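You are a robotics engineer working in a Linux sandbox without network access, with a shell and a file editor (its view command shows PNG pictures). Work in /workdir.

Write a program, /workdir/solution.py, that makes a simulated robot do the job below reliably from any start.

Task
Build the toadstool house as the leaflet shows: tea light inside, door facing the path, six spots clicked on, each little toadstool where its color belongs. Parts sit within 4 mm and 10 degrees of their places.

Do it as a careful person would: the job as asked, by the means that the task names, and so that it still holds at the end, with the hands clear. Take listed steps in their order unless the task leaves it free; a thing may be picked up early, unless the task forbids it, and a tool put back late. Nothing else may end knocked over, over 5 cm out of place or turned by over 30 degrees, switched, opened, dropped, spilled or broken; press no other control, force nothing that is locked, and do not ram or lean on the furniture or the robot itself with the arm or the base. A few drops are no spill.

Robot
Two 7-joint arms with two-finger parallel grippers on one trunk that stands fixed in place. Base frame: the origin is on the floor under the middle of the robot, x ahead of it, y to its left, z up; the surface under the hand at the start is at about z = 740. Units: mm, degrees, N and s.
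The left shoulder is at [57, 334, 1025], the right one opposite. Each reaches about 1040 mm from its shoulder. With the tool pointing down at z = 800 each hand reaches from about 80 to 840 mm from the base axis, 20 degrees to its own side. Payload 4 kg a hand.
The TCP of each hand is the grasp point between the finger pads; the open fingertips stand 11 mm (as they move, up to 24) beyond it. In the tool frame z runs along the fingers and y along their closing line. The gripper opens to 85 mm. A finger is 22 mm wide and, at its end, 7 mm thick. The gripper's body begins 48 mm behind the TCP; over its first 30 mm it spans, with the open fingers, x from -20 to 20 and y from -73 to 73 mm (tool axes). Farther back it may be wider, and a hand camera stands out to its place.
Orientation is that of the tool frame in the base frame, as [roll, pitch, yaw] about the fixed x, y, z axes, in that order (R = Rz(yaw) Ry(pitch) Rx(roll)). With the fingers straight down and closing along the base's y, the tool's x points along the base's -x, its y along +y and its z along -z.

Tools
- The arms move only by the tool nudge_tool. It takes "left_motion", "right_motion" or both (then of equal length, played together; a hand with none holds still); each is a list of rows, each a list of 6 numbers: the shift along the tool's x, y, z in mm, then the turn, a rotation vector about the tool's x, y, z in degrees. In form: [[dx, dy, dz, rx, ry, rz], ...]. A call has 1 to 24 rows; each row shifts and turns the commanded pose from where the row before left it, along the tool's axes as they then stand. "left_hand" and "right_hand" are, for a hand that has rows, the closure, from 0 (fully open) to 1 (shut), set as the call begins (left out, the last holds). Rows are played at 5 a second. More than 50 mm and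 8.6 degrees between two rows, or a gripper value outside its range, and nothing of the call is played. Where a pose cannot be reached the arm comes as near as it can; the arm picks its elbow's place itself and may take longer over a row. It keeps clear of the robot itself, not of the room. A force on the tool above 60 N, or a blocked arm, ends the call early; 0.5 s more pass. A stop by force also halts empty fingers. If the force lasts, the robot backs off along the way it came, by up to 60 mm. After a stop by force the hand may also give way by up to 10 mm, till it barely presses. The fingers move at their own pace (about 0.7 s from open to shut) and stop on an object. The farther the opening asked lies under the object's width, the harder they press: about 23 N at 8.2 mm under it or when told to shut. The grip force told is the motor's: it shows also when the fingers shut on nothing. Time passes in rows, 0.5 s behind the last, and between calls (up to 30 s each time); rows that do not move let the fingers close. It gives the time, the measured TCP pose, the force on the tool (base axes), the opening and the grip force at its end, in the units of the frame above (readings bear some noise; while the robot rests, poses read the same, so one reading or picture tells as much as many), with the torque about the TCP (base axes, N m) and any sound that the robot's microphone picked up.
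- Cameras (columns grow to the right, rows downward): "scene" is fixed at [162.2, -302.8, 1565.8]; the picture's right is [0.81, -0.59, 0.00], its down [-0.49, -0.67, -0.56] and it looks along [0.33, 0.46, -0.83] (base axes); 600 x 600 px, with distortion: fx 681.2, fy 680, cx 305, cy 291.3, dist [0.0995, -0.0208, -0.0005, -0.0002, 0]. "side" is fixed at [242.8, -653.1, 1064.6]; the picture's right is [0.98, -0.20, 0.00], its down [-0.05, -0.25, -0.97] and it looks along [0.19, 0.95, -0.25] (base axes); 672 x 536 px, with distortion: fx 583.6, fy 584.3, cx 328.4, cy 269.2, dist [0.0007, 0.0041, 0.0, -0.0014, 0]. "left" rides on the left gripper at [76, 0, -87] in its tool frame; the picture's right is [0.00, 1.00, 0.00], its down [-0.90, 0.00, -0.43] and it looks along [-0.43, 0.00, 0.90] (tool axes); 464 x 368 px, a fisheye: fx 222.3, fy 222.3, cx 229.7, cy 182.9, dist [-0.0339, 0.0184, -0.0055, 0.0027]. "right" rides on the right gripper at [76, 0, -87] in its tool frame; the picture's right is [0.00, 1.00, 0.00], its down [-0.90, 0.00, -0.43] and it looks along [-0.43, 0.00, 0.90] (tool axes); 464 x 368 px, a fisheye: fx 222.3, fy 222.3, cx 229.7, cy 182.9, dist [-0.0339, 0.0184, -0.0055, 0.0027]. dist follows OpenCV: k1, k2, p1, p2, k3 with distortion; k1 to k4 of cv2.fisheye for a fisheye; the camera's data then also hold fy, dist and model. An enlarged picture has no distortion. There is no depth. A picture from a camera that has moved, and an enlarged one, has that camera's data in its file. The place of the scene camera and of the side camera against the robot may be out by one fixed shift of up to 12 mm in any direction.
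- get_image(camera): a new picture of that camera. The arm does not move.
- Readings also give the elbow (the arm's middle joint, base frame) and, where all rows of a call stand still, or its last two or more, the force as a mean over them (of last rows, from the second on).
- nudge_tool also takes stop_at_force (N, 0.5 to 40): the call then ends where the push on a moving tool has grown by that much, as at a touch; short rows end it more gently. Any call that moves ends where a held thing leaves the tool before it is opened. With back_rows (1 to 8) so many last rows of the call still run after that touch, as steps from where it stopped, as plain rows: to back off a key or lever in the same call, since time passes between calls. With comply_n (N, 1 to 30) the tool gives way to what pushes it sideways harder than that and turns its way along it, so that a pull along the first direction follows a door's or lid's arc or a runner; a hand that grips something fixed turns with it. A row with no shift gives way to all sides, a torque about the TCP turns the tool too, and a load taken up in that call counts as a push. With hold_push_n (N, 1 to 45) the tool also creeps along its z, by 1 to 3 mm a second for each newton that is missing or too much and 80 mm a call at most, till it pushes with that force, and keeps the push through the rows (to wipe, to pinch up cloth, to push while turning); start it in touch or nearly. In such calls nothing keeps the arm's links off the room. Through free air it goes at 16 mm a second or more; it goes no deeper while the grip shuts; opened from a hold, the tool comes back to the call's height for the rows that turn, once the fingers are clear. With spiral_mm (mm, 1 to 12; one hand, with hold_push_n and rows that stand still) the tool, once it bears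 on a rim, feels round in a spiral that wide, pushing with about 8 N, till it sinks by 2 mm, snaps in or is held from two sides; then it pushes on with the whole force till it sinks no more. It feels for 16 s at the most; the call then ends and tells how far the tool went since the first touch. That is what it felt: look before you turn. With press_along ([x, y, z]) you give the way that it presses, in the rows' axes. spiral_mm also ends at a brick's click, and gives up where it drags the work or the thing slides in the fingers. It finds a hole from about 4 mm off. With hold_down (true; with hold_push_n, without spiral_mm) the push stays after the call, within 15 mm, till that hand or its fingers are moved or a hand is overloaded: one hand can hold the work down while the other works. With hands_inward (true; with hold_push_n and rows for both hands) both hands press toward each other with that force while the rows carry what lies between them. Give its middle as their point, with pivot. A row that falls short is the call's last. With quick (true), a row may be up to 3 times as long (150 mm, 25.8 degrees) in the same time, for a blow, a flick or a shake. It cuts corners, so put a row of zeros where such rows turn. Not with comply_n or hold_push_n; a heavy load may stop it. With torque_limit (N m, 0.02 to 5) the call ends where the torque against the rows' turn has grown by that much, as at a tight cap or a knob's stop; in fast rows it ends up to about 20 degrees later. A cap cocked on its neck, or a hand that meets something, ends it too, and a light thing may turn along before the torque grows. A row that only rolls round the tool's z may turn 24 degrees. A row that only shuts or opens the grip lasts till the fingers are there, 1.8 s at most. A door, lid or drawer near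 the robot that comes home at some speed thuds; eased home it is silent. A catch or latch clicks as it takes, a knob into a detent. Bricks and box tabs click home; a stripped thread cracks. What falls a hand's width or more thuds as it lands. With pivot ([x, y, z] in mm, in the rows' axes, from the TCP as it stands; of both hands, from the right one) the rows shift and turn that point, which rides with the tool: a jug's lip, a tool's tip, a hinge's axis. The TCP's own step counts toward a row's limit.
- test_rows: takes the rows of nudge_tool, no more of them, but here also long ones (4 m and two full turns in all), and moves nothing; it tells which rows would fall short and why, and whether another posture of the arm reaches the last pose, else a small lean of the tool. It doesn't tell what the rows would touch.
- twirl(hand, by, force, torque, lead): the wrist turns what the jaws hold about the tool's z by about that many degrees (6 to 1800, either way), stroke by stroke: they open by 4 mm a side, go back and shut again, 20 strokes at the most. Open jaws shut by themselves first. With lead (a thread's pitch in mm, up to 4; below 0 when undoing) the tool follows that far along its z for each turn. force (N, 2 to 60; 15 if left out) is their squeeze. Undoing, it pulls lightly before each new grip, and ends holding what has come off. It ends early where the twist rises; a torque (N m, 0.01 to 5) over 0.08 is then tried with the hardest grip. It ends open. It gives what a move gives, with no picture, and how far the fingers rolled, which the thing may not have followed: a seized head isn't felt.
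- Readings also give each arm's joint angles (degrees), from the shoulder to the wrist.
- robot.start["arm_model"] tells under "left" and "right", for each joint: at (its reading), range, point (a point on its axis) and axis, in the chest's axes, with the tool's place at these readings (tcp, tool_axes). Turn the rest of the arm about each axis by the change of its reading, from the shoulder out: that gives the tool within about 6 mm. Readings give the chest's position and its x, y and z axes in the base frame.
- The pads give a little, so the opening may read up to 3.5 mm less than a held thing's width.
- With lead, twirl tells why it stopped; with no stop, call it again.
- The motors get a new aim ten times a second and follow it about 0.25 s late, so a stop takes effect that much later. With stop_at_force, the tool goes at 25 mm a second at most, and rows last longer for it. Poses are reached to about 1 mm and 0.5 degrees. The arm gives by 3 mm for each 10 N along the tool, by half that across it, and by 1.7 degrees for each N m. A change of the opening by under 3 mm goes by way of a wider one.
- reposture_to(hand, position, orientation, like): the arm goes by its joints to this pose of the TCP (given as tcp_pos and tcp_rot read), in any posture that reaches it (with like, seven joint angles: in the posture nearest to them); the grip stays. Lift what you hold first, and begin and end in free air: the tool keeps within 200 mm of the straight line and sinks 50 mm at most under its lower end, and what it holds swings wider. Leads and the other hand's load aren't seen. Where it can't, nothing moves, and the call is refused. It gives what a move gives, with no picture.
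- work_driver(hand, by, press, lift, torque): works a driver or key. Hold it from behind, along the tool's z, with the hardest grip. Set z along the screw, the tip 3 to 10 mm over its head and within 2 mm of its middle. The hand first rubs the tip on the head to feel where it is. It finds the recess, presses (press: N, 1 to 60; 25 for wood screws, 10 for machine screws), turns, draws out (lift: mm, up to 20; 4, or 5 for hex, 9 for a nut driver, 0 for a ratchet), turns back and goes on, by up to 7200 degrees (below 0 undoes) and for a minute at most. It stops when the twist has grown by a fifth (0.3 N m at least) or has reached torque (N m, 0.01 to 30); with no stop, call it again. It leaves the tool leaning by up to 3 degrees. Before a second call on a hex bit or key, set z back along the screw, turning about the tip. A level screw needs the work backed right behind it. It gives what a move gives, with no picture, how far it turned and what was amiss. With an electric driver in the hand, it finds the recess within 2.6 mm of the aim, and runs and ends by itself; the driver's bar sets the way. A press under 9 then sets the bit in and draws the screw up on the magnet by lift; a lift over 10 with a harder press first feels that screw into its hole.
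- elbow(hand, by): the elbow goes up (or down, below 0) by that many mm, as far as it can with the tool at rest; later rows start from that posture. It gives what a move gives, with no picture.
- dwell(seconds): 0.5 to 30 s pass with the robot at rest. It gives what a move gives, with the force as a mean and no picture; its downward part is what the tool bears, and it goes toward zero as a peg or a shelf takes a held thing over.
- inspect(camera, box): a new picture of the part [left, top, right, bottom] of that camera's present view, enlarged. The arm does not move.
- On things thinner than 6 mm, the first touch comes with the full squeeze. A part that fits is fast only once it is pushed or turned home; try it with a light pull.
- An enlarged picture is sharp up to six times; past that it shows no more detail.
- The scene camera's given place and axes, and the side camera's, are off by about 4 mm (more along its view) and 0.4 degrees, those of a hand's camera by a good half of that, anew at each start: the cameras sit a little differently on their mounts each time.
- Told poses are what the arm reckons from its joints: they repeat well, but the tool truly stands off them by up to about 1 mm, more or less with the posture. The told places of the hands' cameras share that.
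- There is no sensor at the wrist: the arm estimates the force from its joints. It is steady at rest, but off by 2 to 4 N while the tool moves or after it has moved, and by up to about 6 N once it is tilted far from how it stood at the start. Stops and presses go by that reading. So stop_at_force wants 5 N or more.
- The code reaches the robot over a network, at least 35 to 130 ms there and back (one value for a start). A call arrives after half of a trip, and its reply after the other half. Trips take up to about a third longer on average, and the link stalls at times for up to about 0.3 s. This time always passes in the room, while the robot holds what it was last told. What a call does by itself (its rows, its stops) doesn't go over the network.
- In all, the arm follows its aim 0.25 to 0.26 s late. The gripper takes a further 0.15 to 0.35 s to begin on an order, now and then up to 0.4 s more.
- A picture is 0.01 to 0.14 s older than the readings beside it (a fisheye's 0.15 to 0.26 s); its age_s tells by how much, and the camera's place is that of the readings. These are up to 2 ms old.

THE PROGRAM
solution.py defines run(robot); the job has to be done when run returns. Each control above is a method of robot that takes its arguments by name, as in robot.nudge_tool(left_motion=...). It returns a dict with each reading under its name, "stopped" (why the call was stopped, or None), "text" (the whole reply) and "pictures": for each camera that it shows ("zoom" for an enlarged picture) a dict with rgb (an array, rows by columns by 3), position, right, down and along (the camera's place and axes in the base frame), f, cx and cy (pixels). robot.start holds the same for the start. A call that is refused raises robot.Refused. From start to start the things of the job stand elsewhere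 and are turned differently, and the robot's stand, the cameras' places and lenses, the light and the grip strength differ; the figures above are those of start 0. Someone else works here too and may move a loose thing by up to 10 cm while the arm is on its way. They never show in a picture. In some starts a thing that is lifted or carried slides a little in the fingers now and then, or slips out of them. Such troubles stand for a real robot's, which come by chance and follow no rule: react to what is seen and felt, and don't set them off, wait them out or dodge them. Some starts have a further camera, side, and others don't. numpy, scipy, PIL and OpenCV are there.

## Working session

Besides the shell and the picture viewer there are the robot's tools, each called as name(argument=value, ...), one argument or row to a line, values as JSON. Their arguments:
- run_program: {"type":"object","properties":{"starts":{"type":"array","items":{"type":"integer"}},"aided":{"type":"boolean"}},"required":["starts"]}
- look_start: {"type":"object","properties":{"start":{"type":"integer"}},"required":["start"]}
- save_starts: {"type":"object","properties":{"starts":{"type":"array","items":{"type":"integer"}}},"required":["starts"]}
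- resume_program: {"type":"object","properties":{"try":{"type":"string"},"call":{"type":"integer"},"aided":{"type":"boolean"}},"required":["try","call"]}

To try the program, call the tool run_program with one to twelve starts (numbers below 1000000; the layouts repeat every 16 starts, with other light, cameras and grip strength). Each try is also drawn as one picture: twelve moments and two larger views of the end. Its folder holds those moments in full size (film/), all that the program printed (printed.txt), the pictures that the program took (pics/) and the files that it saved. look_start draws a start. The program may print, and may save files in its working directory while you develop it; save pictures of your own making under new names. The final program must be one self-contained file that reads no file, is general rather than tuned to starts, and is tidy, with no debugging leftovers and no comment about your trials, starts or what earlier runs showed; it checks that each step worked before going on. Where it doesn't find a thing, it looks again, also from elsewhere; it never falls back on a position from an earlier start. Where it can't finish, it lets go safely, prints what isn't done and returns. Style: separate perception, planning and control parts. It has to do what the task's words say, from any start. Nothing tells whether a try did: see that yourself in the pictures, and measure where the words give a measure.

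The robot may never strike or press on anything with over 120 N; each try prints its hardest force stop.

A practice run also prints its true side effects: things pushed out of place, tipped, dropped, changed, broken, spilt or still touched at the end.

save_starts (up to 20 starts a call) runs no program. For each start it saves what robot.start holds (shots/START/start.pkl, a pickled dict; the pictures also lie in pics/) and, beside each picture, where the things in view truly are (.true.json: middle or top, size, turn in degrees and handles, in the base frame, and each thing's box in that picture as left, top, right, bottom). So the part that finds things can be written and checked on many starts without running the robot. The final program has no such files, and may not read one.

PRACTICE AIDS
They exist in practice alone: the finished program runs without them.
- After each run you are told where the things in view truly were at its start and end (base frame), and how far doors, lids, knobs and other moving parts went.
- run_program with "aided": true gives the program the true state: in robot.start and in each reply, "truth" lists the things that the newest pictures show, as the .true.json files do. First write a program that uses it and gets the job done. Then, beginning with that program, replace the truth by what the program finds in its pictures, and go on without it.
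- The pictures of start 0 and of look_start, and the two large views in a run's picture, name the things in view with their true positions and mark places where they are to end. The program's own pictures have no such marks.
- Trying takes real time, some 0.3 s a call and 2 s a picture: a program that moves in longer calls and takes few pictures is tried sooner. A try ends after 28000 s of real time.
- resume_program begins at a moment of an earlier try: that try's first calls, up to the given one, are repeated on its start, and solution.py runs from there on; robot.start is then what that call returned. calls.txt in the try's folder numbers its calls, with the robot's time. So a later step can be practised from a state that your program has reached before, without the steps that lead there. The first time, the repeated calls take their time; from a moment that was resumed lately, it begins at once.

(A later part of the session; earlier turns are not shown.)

```bash
cd /workdir; python3 exp/sum.py 014_ | awk '/^==/{print;next} /!|\[|P-|down|test|<|r[0-9]|E#|ADOPT/{print}' | cut -c1-420 | grep -v "fell short" | head -70; grep -h REVIEW runs/014_*/log.txt
```

```text
== 014_start16
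c72 0 tea: q.91 L2 t0/0 DROP !c84 the tea light was dropped on purpose
c122 0 tea: E#2:tea,.80,l90 q.80r1 L92 t45/45 !c141 the tea light slipped out of the fingers E#4:tea,.78,l90
c188 0 tea: q.78r1 R75 t30/60 P+0.8
c209 1 wall: q.85 L8 t0/0 DROP !c220 the wall was dropped on purpose
c277 2 windo: (test) (test) q.94 R25 t0/0 DROP !c290 the window was dropped on purpose
c327 2 windo: q.86 R25 t0/0 [#20 anchor 0.79 d-0.9,-1.6,-0.8 r-0,0] P+1.1
c347 3 windo: q.93 L17 t0/0 [#26 anchor 0.76 d-0.5,1.9,-0.0 r-0,0] P+-0.8
c425 7 spot: q.98 L7 t0/0 DROP !c435 the spot was dropped on purpose
c549 11 spot: q.93 L46 t10/10 DROP !c560 the spot was dropped on purpose E#75:spot,.34,l90 E#76:spot,.28,l10 E#77:spot,.83,l21
c625 11 spot: q.85 L115 t18/20 downT q.99 L13 t0/0 [#81 anchor 0.78 d-2.2,-0.0,0.2 r0,0] P+0.2
c678 13 purpl: q.96 L9 t0/0 DROP !c688 the purple toadstool was dropped on purpose
c726 13 purpl: q.91r1 L103 t20/60 [#94 anchor 0.64 d0.2,0.6,0.2 r0,-0] [#95 load 0.97 d0.7,0.3,0.8 r7,-1] P+2.0
c746 14 yello: q.93 L6 t0/0 DROP !c756 the yellow toadstool was dropped on purpose E#100:yell,.84,l51
c803 14 yello: q.72r1 R88 t20/45 [#102 anchor 0.66 d0.1,-0.5,0.3 r0,0] [#105 anchor 0.65 d0.1,-0.1,-0.2 r0,0] P+0.4
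c823 15 orang: q.89 L7 t0/0 <thud, thud> !c833 the orange toadstool slipped out of the fingers <thud> E#108:oran,.24,l95 E#109:oran,.00,l0
c890 15 orang: !c890 no orange toadstool is in sight E#110:oran,.00,l0 E#111:oran,.00,l0
c947 15 orang: !c947 no orange toadstool is in sight E#112:oran,.00,l0 E#113:oran,.00,l0
c1004 16 fence: q.78 L21 t20/20 <thud> DROP !c1014 the fence was dropped on purpose E#115:oran,.15,l110 E#116:oran,.00,l0
c1071 16 fence: q.80 L24 t20/20 P+0.0 [#122 seated 0.67 d-0.4,0.9,-0.2 r-0,0]
c1091 17 fence: E#123:fenc,.80,l90 q.76r1 q.77r1 R70 t15/15 RESCUE downF E#127:fenc,.79,l90 q.79r1 L50 t0/0 downT E#130:fenc,.80,l90 q.80r1 R127 t30/60 downT q.81 L17 t0/0 [#134 anchor 0.66 d0.1,-0.3,0.3 r0,0] [#137 anchor 0.62 d0.2,0.2,0.1 r0,-0] P+-0.5
c1201 15 orang: !c1201 no orange toadstool is in sight E#139:oran,.00,l0 E#140:oran,.00,l0
c1258 15 orang: !c1258 no orange toadstool is in sight
== 014_start21
c72 0 tea: q.93 L0 t0/0 DROP !c84 the tea light was dropped on purpose
c161 2 windo: q.95 L34 t10/10 DROP !c171 the window was dropped on purpose E#15:wind,.75,l90
c218 2 windo: E#16:wind,.83,l90 q.83r3 L95 t31/60 downT q.95 L18 t0/0 P+-1.2
c266 3 windo: q.75r2 L65 t45/45 downT q.93 L29 t0/0 P+-0.5
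c320 5 roof: E#39:roof,.62,l0 q.62 q.62 L2 t0/0 [#43 load 0.60 d-0.2,0.0,-0.1 r-0,-0] [#44 load 0.59 d-0.1,0.0,-0.2 r-0,-0] P-10.1 [#46 load 0.62 d-0.2,0.0,-0.2 r-0,-0] P-10.8 [#48 load 0.61 d-0.2,0.0,-0.2 r-0,-0] P-10.7 [#50 load 0.61 d-0.2,0.1,-0.2 r-0,-1] P-10.5 [#52 load 0.57 d-0.3,0.0,-0.1 r0,-1] P-11.1 [#54 load 0.63 d-0.3,0.0,-0.1 r0,-3] P-10.3 [#56 load 0.59 d-0.3,0.0,-0.1 r0,-2] P-10.7 [#58 load 0.57 d-0.4,0
c565 11 spot: q.99 R129 t10/10 downT q.99 L12 t0/0 P+-0.0
c639 14 yello: q.90 L8 t0/0 DROP !c649 the yellow toadstool was dropped on purpose
c687 14 yello: E#121:yell,.81,l75 q.81r1 q.80r1 L88 t17/60 [#124 anchor 0.62 d0.4,-0.1,-0.1 r-0,0] [#125 load 0.65 d0.4,0.1,-0.1 r-0,0] [#127 anchor 0.63 d0.1,0.1,-0.2 r-0,0] P+1.2
c718 15 orang: q.87 R9 t0/0 P+0.2 [#134 seated 1.00 d-0.9,0.6,2.4 r2,0]
c757 17 fence: q.80 L19 t20/20 DROP !c768 the fence was dropped on purpose
c806 17 fence: E#142:fenc,.81,l0 q.81 L39 t10/10 P+2.2
== 014_start22
 cal 0.21 cal 0.21 E#1:door,.80,l0 E#2:wind,.19,l141 E#3:wind,.03,l146 E#4:wind,.71,l90
c169 3 windo: q.75r2 R76 t30/60 downT q.94 L18 t0/0 P+-0.4
== 014_start23
== 014_start26
c133 3 windo: q.93r1 R9 t0/0 downT DROP !c143 the window was dropped on purpose
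c180 3 windo: E#20:wind,.86,l90 q.86r1 q.90r1 R67 t45/45 downT q.93 R26 t0/0 P+-0.5
c267 6 spot: q.98 L7 t0/0 DROP !c277 the spot was dropped on purpose
c452 13 purpl: q.91 L7 t0/0 [#86 anchor 0.77 d-1.5,1.2,0.1 r0,-0] P+-0.1
c471 14 yello: E#91:yell,.73,l125 q.73r2 L95 t13/46 downT E#94:yell,.75,l74 q.75r1 L70 t29/45 [#96 anchor 0.55 d-0.1,0.2,-0.2 r-0,0] [#99 anchor 0.59 d-0.1,0.1,-0.4 r-0,0] P+1.2
c528 15 orang: q.80 L10 t0/0 DROP !c538 the orange toadstool was dropped on purpose
c576 15 orang: E#102:oran,.77,l74 q.77r1 L79 t14/60 [#104 anchor 0.62 d0.1,-0.4,-0.3 r0,0] [#105 load 0.63 d-0.1,0.2,0.1 r-0,-2] !c601 the orange toadstool slipped out of the fingers !c602 the left arm stopped in row 1 (left hand): the held thing left the tool; the commanded pose is now the measured one
c640 15 orang: E#106:oran,.83,l74 q.83r1 L59 t14/60 [#108 anchor 0.63 d0.1,-0.1,-0.3 r0,0] [#109 load 0.66 d0.1,0.1,0.2 r-0,-2] [#111 anchor 0.56 d0.0,0.0,-0.3 r0,0] P+0.9
c669 16 fence: q.81 L20 t20/20 <thud> DROP !c679 the fence was dropped on purpose
== 014_start31
 !c42 the garden base is not in sight cal 0.14 cal 0.18 E#1:door,.79,l0
c160 2 windo: q.88 L24 t0/0 DROP !c170 the window was dropped on purpose E#15:door,.80,l0
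c237 3 windo: q.94 L28 t20/20 downT q.94 L29 t0/0 P+-0.7
c310 6 spot: q.97 L3 t0/0 DROP !c320 the spot was dropped on purpose E#43:spot,.30,l90 E#44:spot,.16,l0 E#45:spot,.86,l168
c403 7 spot: q.98 L7 t0/0 <thud> DROP !c413 the spot was dropped on purpose E#53:spot,.30,l90 E#54:spot,.06,l168 E#55:spot,.83,l168
c515 9 spot: E#68:spot,.88,l12 q.88 q.97 L5 t12/0 downT E#72:spot,.96,l13 q.96 q.99 L20 t13/0 P-10.1 [#79 load 0.97 d-2.8,0.5,3.4 r1,4] P-11.3 P-10.3 P-10.9 [#86 load 0.52 d0.3,-0.0,-0.6 r0,-0] P-10.9 [#88 load 0.54 d0.3,-0.0,-0.6 r0,-0] P-10.8 [#90 load 0.52 d0.3,-0.0,-0.6 r0,-0] P-10.9 downF [#92 load 0.93 d3.7,-0.3,-3.9 r4,-36] E#94:spot,.86,l168 q.86r2 q.77r2 R67 t63/15 downT [#97 load 0.73 d-0.3,0.1,0.3 r11,-0] 
c684 10 spot: E#107:spot,.83,l90 q.83r1 L87 t60/30 P+0.5
c715 11 spot: q.84r2 R93 t58/58 RESCUE downF [#115 load 0.63 d-0.6,-0.2,1.5 r9,3] [#116 load 0.64 d0.0,-0.0,-0.0 r-0,-0] q.00r2 R75 t65/15 downT [#118 load 0.76 d0.0,0.1,0.7 r31,1] E#120:spot,.88,l88 q.88r1 L96 t58/30 P+0.5
c781 12 chimn: E#127:chim,.82,l0 q.82 q.72 R30 t30/30 P+-0.4
c854 15 orang: q.87 R2 t0/0 downT DROP !c865 the orange toadstool was dropped on purpose
c902 15 orang: E#148:oran,.85,l74 q.85r1 R89 t14/60 downT q.89 L18 t10/10 P+-0.4
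c965 17 fence: q.88 L36 t20/20 DROP !c975 the fence was dropped on purpose
c1013 17 fence: E#164:fenc,.82,l72 q.82r1 R103 t18/0 downT E#167:fenc,.79,l90 q.79r1 L169 t45/45 downT q.88 L24 t10/10 P+-0.6
3412 c1201 REVIEW [('garde', 0.79), ('tea l', 0.0), ('wall', 0.0), ('windo', 0.0), ('windo', 0.0), ('door', 0.29), ('roof', 0.82), ('spot', 0.85), ('spot', 0.84), ('spot', 0.87), ('spot', 0.87), ('spot', 0.87), ('spot', 0.86), ('chimn', 0.83), ('purpl', 0.87), ('yello', 0.9), ('fence', 0.82), ('fence', 0.81)]
2226 c845 REVIEW [('garde', 0.85), ('tea l', 0.0), ('wall', 0.01), ('windo', 0.0), ('windo', 0.0), ('door', 0.0), ('roof', 0.83), ('spot', 0.85), ('spot', 0.85), ('spot', 0.86), ('spot', 0.88), ('spot', 0.84), ('spot', 0.84), ('chimn', 0.89), ('purpl', 0.87), ('yello', 0.87), ('orang', 0.87), ('fence', 0.82), ('fence', 0.86)]
1807 c803 REVIEW [('garde', 0.85), ('tea l', 0.0), ('wall', 0.15), ('windo', 0.0), ('windo', 0.0), ('door', 0.0), ('roof', 0.82), ('spot', 0.85), ('spot', 0.86), ('spot', 0.85), ('spot', 0.84), ('spot', 0.86), ('spot', 0.84), ('chimn', 0.86)]
2089 c766 REVIEW [('garde', 0.83), ('tea l', 0.0), ('wall', 0.0), ('windo', 0.0), ('windo', 0.0), ('door', 0.14), ('roof', 0.81), ('spot', 0.84), ('spot', 0.87), ('spot', 0.85), ('spot', 0.84), ('spot', 0.85), ('spot', 0.86), ('chimn', 0.87), ('purpl', 0.91), ('yello', 0.9), ('orang', 0.85), ('fence', 0.81), ('fence', 0.79)]
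3218 c1093 REVIEW [('garde', 0.8), ('tea l', 0.0), ('wall', 0.0), ('windo', 0.0), ('windo', 0.0), ('door', 0.16), ('roof', 0.82), ('spot', 0.83), ('spot', 0.84), ('spot', 0.84), ('spot', 0.86), ('spot', 0.86), ('spot', 0.86), ('chimn', 0.86), ('purpl', 0.91), ('yello', 0.88), ('orang', 0.9), ('fence', 0.86), ('fence', 0.83)]
```

```bash
cd /workdir; awk '/STEP 5 roof/,/STEP 6/' runs/014_start21/log.txt | grep -v "   err" | cut -c1-200 | awk 'NR<32 || /fit|take|SET|PRESS/' | head -90; grep -n "ROOF\b" src/b_kit.py | head; cat exp/fits.py
```

```text
1012 c320 STEP 5 roof
1016 c322    l 16 {'left_hand': 0.51} [553.  342.2 864.5] w 42.0 F [-1.  -0.6  1.7] chain [ 0.6  0.  -0.1] [-0.  -0.3  0.2]
1023 c324    l 21 {'left_hand': 0.01} [516.3 295.5 876. ] w 84.8 F [ 0.8  1.7 -1. ] chain [ 0.4 -0.   0.7] [-0.1 -0.3  0. ]
1027 c326    l 16 {'left_hand': 0.01} [596.2 301.9 875.1] w 84.8 F [ 1.5  2.3 -1.2] chain [0.7 0.  0.2] [-0.  -0.  -0.2]
1031 c328    l 17 {'left_hand': 0.01} [592.4 385.  875.3] w 84.8 F [ 0.   0.6 -0.6] chain [ 0.1 -0.5  0.4] [-0.2 -0.1  0.1]
1036 c330    l 16 {'left_hand': 0.01} [512.6 386.3 875.9] w 84.8 F [1.6 0.1 1.4] chain [0.2 0.1 0.8] [-0.1 -0.2 -0.1]
1041 c331    fit39 examine roof [552.45 342.15] 20 q 0.62 rest 0 [614.21 337.96 768.14] lean 0 4s
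1041 c331    fit40 locate roof True q 0.62 rest 0 [614.21 337.96 768.14] [61.71 -4.22 -0.43] 86.7
1048 c333    l 18 {'left_hand': 0.51} [614.2 338.4 864.1] w 42.5 F [-1.   0.1 -0.5] chain [0.2 0.3 0.5] [-0.   0.2  0.2]
1050 c334    fit41 locate roof True q 0.62 rest 0 [614.21 337.96 768.14] [0. 0. 0.] 0.0
1050 c335 take roof left cost 2 (w26 g0 tilt 0/0 open 16/6) to [559.39 113.96 808.5 ]
1051 c336    l 3 {'left_hand': 0.51} [613.7 338.  839.2] w 42.5 F [ 0.2 -1.4  1.1] chain [-0.3 -0.   0.6] [-0.   0.3  0.3]
1053 c337    l 9 {'stop_at_force': 8.0} [613.9 337.6 803.7] w 42.5 F [-0.5  0.6 -0.9] chain [-0.2 -0.5  0.1] [ 0.2 -0.  -0.1]
1055 c338    l 4 {'left_hand': 1.0} [613.7 338.  804. ] w 26.0 F [-0.6  0.7 -0.8] chain [-0.4 -0.1  0.4] [-0.1 -0.2 -0.2]
1057 c339    l 9 {'stop_at_force': 15} [614.2 337.6 839.2] w 26.0 F [ 0.9  0.2 -3.3] chain [ 0.1 -0.4  0.6] [-0.1 -0.3 -0.2]
1064 c340    l 20 {} [482.5  86.6 900.6] w 26.0 F [ 1.9  0.4 -1.6] chain [-0.6  0.1  1.2] [-0.2  0.1  0.1]
1065 c341    fit42 anchor wall sup 0.74 n 317 [ 0.35 -0.12 -0.1 ] [-0.02  0.01 -0.09]
1068 c342    fit43 load roof sup 0.60 n 262 [-0.18  0.03 -0.15] [-0.05 -0.31 -0.05]
1071 c343    l 9 {} [559.1 113.8 882.9] w 26.0 F [ 1.1  0.9 -1.3] chain [-0.   0.   0.7] [-0.   0.   0.2]
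1075 c344    fit44 load roof sup 0.59 n 261 [-0.15  0.04 -0.18] [-0.1  -0.29 -0.04]
1077 c345    fit45 anchor wall sup 0.00 n 0 [-0.  0.  0.] [0. 0. 0.]
1078 c346    l 1 {} [558.9 113.5 883.5] w 26.0 F [ 0.8  0.8 -1.6] chain [-0.3 -0.2  1.3] [-0.1 -0.1  0.2]
1080 c347    l 7 {'stop_at_force': 8.0} [560.3 113.5 877.3] w 26.0 F [ 0.2  0.1 -0.3] stopped: stopped in row 6 (left hand): TOUCH chain [0. 0. 0.] [0. 0. 0.]
1080 c347       left [ 0.93 -0.23 10.12] 0.16
1083 c348    l 5 {'stop_at_force': 14} [559.5 113.9 877.2] w 26.0 F [ 0.3  0.3 -1. ] stopped: stopped in row 5 (left hand): TOUCH chain [0. 0. 0.] [ 0. -0.  0.]
1083 c348       left [ 0.13  0.17 11.82] 0.43
1085 c349    l 3 {'stop_at_force': 15} [559.7 113.6 882.2] w 26.0 F [ 0.2  0.1 -2.1] chain [ 0.3 -0.1 -0.9] [-0.1  0.2  0. ]
1085 c349    PRESS False [ 0.33 -0.13 10.12] 
1088 c350    fit46 load roof sup 0.62 n 262 [-0.17  0.04 -0.18] [-0.07 -0.33 -0.04]
1090 c351    fit47 anchor wall sup 0.00 n 0 [-0.  0.  0.] [0. 0. 0.]
1091 c352    l 1 {} [559.7 113.7 882.3] w 26.0 F [ 0.4  0.1 -2. ] chain [ 0.3 -0.  -0.8] [-0.   0.2  0.1]
1098 c355    PRESS False [ 0.62 -0.14 10.82] 
1100 c356    fit48 load roof sup 0.61 n 262 [-0.21  0.03 -0.21] [-0.23 -0.29  0.01]
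1103 c357    fit49 anchor wall sup 0.00 n 0 [-0.  0.  0.] [0. 0. 0.]
1112 c361    PRESS False [-0.34 -0.02 10.65] 
1114 c362    fit50 load roof sup 0.61 n 260 [-0.16  0.06 -0.16] [-0.24 -1.36 -0.11]
1117 c363    fit51 anchor wall sup 0.00 n 0 [-0.  0.  0.] [0. 0. 0.]
1125 c367    PRESS False [ 0.11  0.11 10.51] 
1127 c368    fit52 load roof sup 0.57 n 261 [-0.29  0.03 -0.14] [ 0.24 -1.18  0.02]
1130 c369    fit53 anchor wall sup 0.00 n 0 [-0.  0.  0.] [0. 0. 0.]
1138 c373    PRESS False [ 0.32 -0.07 11.08] 
1140 c374    fit54 load roof sup 0.63 n 256 [-0.27  0.02 -0.08] [ 0.1  -2.68  0.01]
1143 c375    fit55 anchor wall sup 0.00 n 0 [-0.  0.  0.] [0. 0. 0.]
1150 c379    PRESS False [ 0.41  0.14 10.34] 
1153 c380    fit56 load roof sup 0.59 n 257 [-0.31  0.03 -0.08] [ 0.1  -2.35 -0.02]
1155 c381    fit57 anchor wall sup 0.00 n 0 [-0.  0.  0.] [0. 0. 0.]
1164 c385    PRESS False [-0.15  0.05 10.74] 
1167 c386    fit58 load roof sup 0.57 n 261 [-0.42  0.   -0.1 ] [ 0.55 -2.19 -0.09]
1170 c387    fit59 anchor wall sup 0.00 n 0 [-0.  0.  0.] [0. 0. 0.]
1178 c391    PRESS False [ 0.3  -0.03 10.55] 
1178 c391 SETDOWN False
1187 c393    fit60 load roof sup 0.56 n 258 [-0.44  0.04 -0.04] [ 0.54 -3.56 -0.07]
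1194 c395    fit61 load roof sup 0.55 n 255 [ 0.05  0.05 -0.07] [ 0.11 -0.17 -0.02]
1206 c402    fit62 locate roof True q 0.82 rest 0 [580.54 319.14 768.18] [ 0.54 -0.86  0.18] 153.7
1214 c405    fit63 locate roof True q 0.85 rest 0 [580.62 319.3  768.19] [0.08 0.16 0.01] 0.0
1214 c406 take roof left cost 1 (w26 g0 tilt 0/0 open 16/6) to [559.74 113.82 808.5 ]
1224 c411 SETBACK the roof slipped out of the fingers
1313 c452    fit64 locate roof True q 0.84 rest 0 [580.61 331.24 768.22] [ 0.22 -0.09  0.07] 0.1
1313 c453 take roof left cost 1 (w26 g0 tilt 0/0 open 16/6) to [559.06 114.01 808.5 ]
1327 c459    fit65 anchor wall sup 0.74 n 302 [ 0.36 -0.33 -0.17] [-0.01  0.01  0.22]
1328 c460    fit66 load roof sup 0.92 n 262 [ 0.01  0.04 -0.04] [-0.15  0.03 -0.14]
1332 c462    fit67 load roof sup 0.91 n 263 [ 0.02  0.03 -0.03] [-0.26  0.08 -0.2 ]
1334 c463    fit68 anchor wall sup 0.00 n 0 [-0. -0.  0.] [ 0.  0. -0.]
1338 c465    PRESS True [ 0.89 -0.29  0.02] 
1343 c468    fit69 seated roof sup 0.92 n 350 [ 0.99 -0.36  0.31] [-0.09  0.15  0.05]
166:ROOF = Kind("roof", Shape(roof_solids()), ("red",), 6, ((0, 0, 0),), (Grip((0, 0, 50), Y, 26, 10, (-20, 20)),), 6)
174:PARTS = (ROOF, WALL, TEA_LIGHT, FENCE, DOOR, *TOADSTOOLS.values(), WINDOW, CHIMNEY, SPOT)
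193:            Step(ROOF, WALL, flat_pose(0, 0, 56)),
194:            *[Step(SPOT, ROOF, flat_pose(*at, 36.6), clicks=True) for at in STUD_AT],
195:            Step(CHIMNEY, ROOF, flat_pose(0, 0, 41)),
"""fits.py RUN n n n ... : overlays of logged fits -> /tmp/o.png"""
exec(open('/workdir/exp/dev.py').read())
KINDS={k.name:k for k in (BASE,RACK,*PARTS)}
def body(b): return (KINDS[b[0]].shape if isinstance(b[0],str) else hand_shape(b[0]),b[1])
def unpack(v,lens=None):
    return View(dict(rgb=cv2.imdecode(v['png'],1),f=v['f'],cx=v['centre'][0],cy=v['centre'][1]),lens or Lens(v['mount'],v['table']),v['hand'],[body(b) for b in v['screens']])
def fits(run):
    out={}
    with open(glob.glob(f'/workdir/runs/{run}*/fits.pkl')[0],'rb') as f:
        while True:
            try: d=pickle.load(f)
            except EOFError: break
            d['views']=[unpack(v) for v in d['views']]; d['others']=[body(b) for b in d['others']]; d['shape']=KINDS[d['kind']].shape if d['kind'] else None; out[d['n']]=d
    return out
def draw(d,raw=False):
    v=d['views'][0]; sc=2; im=cv2.resize(v.rgb,None,fx=sc,fy=sc,interpolation=cv2.INTER_CUBIC)
    if not raw:
        P=edge_samples(v,d['shape'],d['fit'],d['others'],1500)[0][::2]
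        for p in v.project(apply(d['fit'],P)): cv2.circle(im,tuple(np.round(((p+.5)*sc-.5)*8).astype(int)),8,(0,255,255),-1,cv2.LINE_AA,3)
    cv2.putText(im,'%d %s %.2f'%(d['n'],d['ctx'],d['support']),(10,40),0,1.2,(255,255,0),2); return im
if __name__=='__main__' and len(sys.argv)>2 and sys.argv[0].endswith('fits.py'):
    F=fits(sys.argv[1]); ims=[draw(F[int(a.rstrip('r'))],a.endswith('r')) for a in sys.argv[2:]]
    mont(ims,'/tmp/o.png',min(len(ims),3) if len(ims)!=4 else 2,520 if len(ims)>4 or len(ims)==3 else 700)
```

```bash
cd /workdir; cat src/b_kit.py
```

```text
# =============================================================================
# The kit and the hand as solid models
# =============================================================================
# A part's frame has its origin under its middle and z up, as it stands in the house.
# Fronts (the path, the door, the window panes) face -y.

LAWN = 12.5                     # height of the base's top
RACK_TOP = 10.0
HOUSE_AT = (0.0, 30.0)
TOADSTOOL_AT = {"orange": (-92.0, 30.0), "yellow": (92.0, 42.0), "purple": (88.0, -14.0)}
FENCE_AT = [(-50.0, -70.0), (50.0, -70.0)]
STUD_AT = [(37 * np.cos(a), 37 * np.sin(a)) for a in np.radians(np.arange(6) * 60)]
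HEX = 1 / np.cos(np.pi / 6)     # corner radius of a hexagon per distance of its sides


def socket(colour, at, outer, inner, low, high):
    return lathe(colour, [(outer, low), (outer, high - 0.8), (outer - 0.8, high), (inner + 1.4, high),
                          (inner, high - 1.4), (inner, low), (0, low)], at, 24)


def base_solids():
    def outline(inset):
        corner = np.array([(120 - inset, 60 - 0.2 * inset), (114.3 - 0.85 * inset, 73.9 - 0.55 * inset),
                           (93.9 - 0.55 * inset, 94.3 - 0.85 * inset), (80 - 0.2 * inset, 100 - inset)])
        half = np.vstack([corner, corner[::-1] * [-1, 1]])
        return np.vstack([half, -half])

    kerb = [(26.8, LAWN), (26.8, 18), (25.3, 19.5), (21.2, 19.5), (19.7, 18), (19.7, LAWN)]
    solids = [prism("brown", outline(0), 0, 10), prism("grass", outline(2), 10, LAWN),
              lathe("stone", [(r * HEX, z) for r, z in kerb], HOUSE_AT, 6)]
    solids += [lathe("stone", [(9.3, LAWN + 0.8), (0, LAWN + 0.8)], at, 12)
               for at in ((0.5, -18), (-3, -40), (3, -63), (-1, -85))]
    solids += [socket("grass", at, 10.6, 6.0, LAWN, 22.5) for at in TOADSTOOL_AT.values()]
    solids += [socket("grass", (x + dx, y), 9.2, 4.5, LAWN, 22.5) for x, y in FENCE_AT for dx in (-22, 22)]
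    return solids


def rack_solids():
    solids = [block("wood", (-84.4, 84.4), (-99.4, 99.4), (0, RACK_TOP))]
    solids += [socket("wood", (x, 9.7), 9.5, 4.8, RACK_TOP, 20.2) for x in (-66, -22, 22, 66)]
    solids += [socket("wood", (x, 72.4), 10.8, 6, RACK_TOP, 20.2) for x in (-60, 0, 60)]
    solids += [socket("wood", (62.6, -70), 11.7, 6.8, RACK_TOP, 20.2)]
    return solids + [block("wood", (-82.6, 43.4), (y - 2.1, y + 2.1), (RACK_TOP, 16)) for y in (-70.3, -51.2)]


def tea_light_solids():
    return [lathe("white", [(0, 0), (19, 0), (19, 14.5), (17.5, 16), (0, 16)]),
            lathe("beige", [(3, 16), (4.3, 22), (0, 36)], sides=16, smooth=True)]


def wall_solids():
    outer, inner, slot = 32.5, 27.5, 9.0
    far, near = outer * HEX / 2, inner * HEX / 2
    solids = []
    for side, sill in ((0, 8.8), (60, 27.8), (-60, 27.8), (120, None), (180, None), (-120, None)):
        if sill is None:
            pieces = [prism("beige", [(-far, -outer), (far, -outer), (near, -inner), (-near, -inner)], 0, 62, 1)]
        else:
            pieces = [prism("beige", [(-far, -outer), (-slot, -outer), (-slot, -inner), (-near, -inner)], 0, 62, 1),
                      prism("beige", [(slot, -outer), (far, -outer), (near, -inner), (slot, -inner)], 0, 62, 1),
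                      block("beige", (-slot, slot), (-outer, -inner), (0, sill))]
        solids += [piece.moved(flat_pose(0, 0, 0, side)) for piece in pieces]
    return solids


def panel_solids(colour, height):
    solids = [block(colour, (-12.4, 12.4), (-6, -2.6), (0, height - 9.2)),
              block("beige", (-8.45, 8.45), (-2.6, 3.5), (0.4, height)),
              block("beige", (-11.4, 11.4), (3.5, 6), (0, height - 9.2))]
    if colour == "blue":
        solids += [block("pane", (x, x + 7.7), (-6.15, -6), (z, z + 7.7)) for x in (-8.7, 1) for z in (2.9, 12.6)]
    return solids


def roof_solids():
    dome = [(0, 6), (57, 6), (61, 10), (55.8, 20.6), (31.8, 34.5), (13, 38), (0, 38)]
    solids = [lathe("beige", [(0, 0), (26.7 * HEX, 0), (26.7 * HEX, 6)], sides=6),
              lathe("red", dome, sides=40, smooth=True),
              lathe("red", [(13, 38), (13, 56), (7.8, 56), (6.6, 54.8), (6.6, 41), (0, 41)])]
    for at in STUD_AT:
        solids += [lathe("red", [(8.8, 25), (8.8, 36.6), (0, 36.6)], at, 20),
                   lathe("red", [(2.9, 36.6), (2.9, 42), (1.9, 43), (0, 43)], at, 12)]
    return solids


def spot_solids():
    return [lathe("white", [(0, 6), (3.2, 6), (3.2, 1.2), (4.4, 0), (9.62, 0), (9.62, 7.4), (6.2, 10.7), (0, 12)])]


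def chimney_solids():
    return [lathe("slate", [(0, 0), (5.95, 0), (5.95, 15)]),
            lathe("slate", [(0, 15), (9.5, 15), (9.5, 36)]),
            lathe("slate", [(0, 36), (12, 36), (12, 40.5), (10.5, 42), (0, 42)])]


def toadstool_solids(colour, radius, height):
    cap = [(0, height - 13.4), (0.8 * radius, height - 13.4), (radius, height - 9.8),
           (0.69 * radius, height - 2.8), (0, height)]
    return [lathe("beige", [(0, 0), (5.5, 0), (5.5, height - 13.4)], sides=20), lathe(colour, cap, smooth=True)]


def fence_solids():
    solids = [lathe("beige", [(0, 0), (4, 0), (4, 42.5), (2.5, 44), (0, 44)], (x, 0), 16) for x in (-22, 22)]
    solids += [block("beige", (x - 2.6, x + 2.6), (-3.1, 3.1), (13.5, 40.4)) for x in (-10.4, 0, 10.4)]
    return solids + [block("beige", (-19, 19), (-2, 2), (z - 2, z + 2)) for z in (19.6, 31.6)]


@dataclass
class Grip:
    """Where the pads take a part, in the part's frame."""
    centre: tuple
    across: np.ndarray          # the closing line
    width: float
    depth: float                # how far the fingertips best reach past the centre
    tilts: tuple = (-180, 180)  # turn of the hand about the closing line, 0 from above
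    cost: float = 0.0


@dataclass(eq=False)
class Kind:
    name: str
    shape: Shape
    marks: tuple = ()           # colours that give it away
    symmetry: int = 1           # how often it repeats about z; ROUND for a turned part
    rests: tuple = ((0, 0, 0),)  # turns in which it lies still, from upright to upside down
    grips: tuple = ()
    entry: float = 0.0          # how far it slides into its place
    count: int = 1
    sure: float = 0.7           # the quality from which one close look tells that it stands upright


ROUND = 24
FLAT_RESTS = ((0, 0, 0), (90, 0, 0), (-90, 0, 0), (0, 90, 0), (0, -90, 0))


def lying(*leans):
    return tuple((lean, 0, 0) for lean in (0, *leans))


def panel_kind(name, colour, height, entry, count):
    top = height - 9.2
    grips = (Grip((0, 0, top - 6), Y, 12, 14),
             Grip((0, -4.3, top - 6), X, 24.8, 5, (-10, 100), 8),
             Grip((0, 4.7, top - 6), X, 22.8, 3.5, (-100, -25), 8))
    return Kind(name, Shape(panel_solids(colour, height)), (colour, "beige"), 1, FLAT_RESTS, grips, entry,
                count=count)


def toadstool_kind(colour, radius, height):
    return Kind(colour + " toadstool", Shape(toadstool_solids(colour, radius, height)), (colour,), ROUND,
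                lying(74, 122, 165), (Grip((0, 0, height - 9.8), X, 2 * radius, 20),), 10)


BASE = Kind("garden base", Shape(base_solids()), ("grass",))
STONEWORK = Shape(solid for solid in BASE.shape.solids if solid.colour == "stone")
RACK = Kind("rack", Shape(rack_solids()), ("wood",))
TEA_LIGHT = Kind("tea light", Shape(tea_light_solids()), ("white",), ROUND, lying(90, 134),
                 (Grip((0, 0, 12), X, 38, 3.2),), 7)
WALL = Kind("wall", Shape(wall_solids()), ("beige",), 1, ((0, 0, 0),),
            (*[Grip(tuple(turn(Z * a) @ [0, 30, 54]), turn(Z * a) @ Y, 5, 20, (-20, 20)) for a in (0, 60, -60)],
             *[Grip((0, 0, 48), turn(Z * a) @ X, 75, 12, (-60, 60), 70) for a in (0, 60, -60)]), 7)
DOOR = panel_kind("door", "brown", 52, 52.6, 1)
WINDOW = panel_kind("window", "blue", 33, 33.4, 2)
ROOF = Kind("roof", Shape(roof_solids()), ("red",), 6, ((0, 0, 0),), (Grip((0, 0, 50), Y, 26, 10, (-20, 20)),), 6)
SPOT = Kind("spot", Shape(spot_solids()), ("white",), ROUND, lying(90, 168), (Grip((0, 0, 4.5), X, 19, 3),), 6.4, 6, 0.9)
CHIMNEY = Kind("chimney", Shape(chimney_solids()), ("slate",), ROUND, lying(83, 180),
               (Grip((0, 0, 38.3), X, 24, 18),), 15)
TOADSTOOLS = {colour: toadstool_kind(colour, radius, height)
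              for colour, radius, height in (("purple", 12.7, 36), ("yellow", 13.7, 40), ("orange", 15.6, 46))}
FENCE = Kind("fence", Shape(fence_solids()), ("beige",), 2, ((0, 0, 0), (90, 0, 0)),
             (Grip((0, 0, 33), Y, 6.3, 16, (-20, 20)), Grip((0, 0, 34), X, 52, 14, cost=15)), 10, count=2)
PARTS = (ROOF, WALL, TEA_LIGHT, FENCE, DOOR, *TOADSTOOLS.values(), WINDOW, CHIMNEY, SPOT)


@dataclass(eq=False)
class Step:
    """One part of the leaflet: its kind, what it goes onto and its pose on that."""
    kind: Kind
    onto: Kind
    seat: np.ndarray
    clicks: bool = False


def leaflet_steps():
    def slot(side, sill):
        return flat_pose(0, 0, 0, side) @ flat_pose(0, -30.45, sill)

    return [Step(TEA_LIGHT, BASE, flat_pose(*HOUSE_AT, LAWN)),
            Step(WALL, BASE, flat_pose(*HOUSE_AT, LAWN)),
            Step(WINDOW, WALL, slot(60, 28.6)), Step(WINDOW, WALL, slot(-60, 28.6)), Step(DOOR, WALL, slot(0, 9.4)),
            Step(ROOF, WALL, flat_pose(0, 0, 56)),
            *[Step(SPOT, ROOF, flat_pose(*at, 36.6), clicks=True) for at in STUD_AT],
            Step(CHIMNEY, ROOF, flat_pose(0, 0, 41)),
            *[Step(kind, BASE, flat_pose(*TOADSTOOL_AT[colour], LAWN)) for colour, kind in TOADSTOOLS.items()],
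            *[Step(FENCE, BASE, flat_pose(*at, LAWN)) for at in FENCE_AT]]


FULL_OPENING = 85.0
CAMERA_AT = (76.0, 0.0, -87.0)


def fingertip(opening):
    """How far the fingertips stand beyond the TCP; they swing on an arc."""
    return np.sqrt(57.5 ** 2 - (opening / 2 - 5.7) ** 2) - 33


def hand_boxes(opening, widest):
    """The hand as boxes (x, y and z ranges) while the fingers move between two openings."""
    tip, near, far = fingertip(opening), opening / 2, widest / 2
    finger = [((-11, 11), (near, far + 7), (tip - 37.5, tip)),
              ((-8.5, 8.5), (near + 7, far + 14), (tip - 37.5, tip - 6)),
              ((-15, 15), (near + 1, far + 33), (tip - 55, tip - 37.5))]
    span = min(75, far + 49)
    return (finger + [(x, (-y[1], -y[0]), z) for x, y, z in finger]
            + [((-21, 21), (-span, span), (tip - 70, tip - 55)), ((-22, 22), (-75, 75), (-100, tip - 70)),
               ((-40, 40), (-42, 42), (-140, -76)), ((-48, 48), (-48, 48), (-340, -140)),
               ((62, 104), (-18, 18), (-125, -84)), ((-60, -36), (-18, 18), (-130, -86)),
               ((38, 88), (-48, 48), (-178, -148))])


@functools.lru_cache(64)
def hand_shape(opening):
    return Shape(block("black", *box) for box in hand_boxes(opening, opening)[:8])
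```

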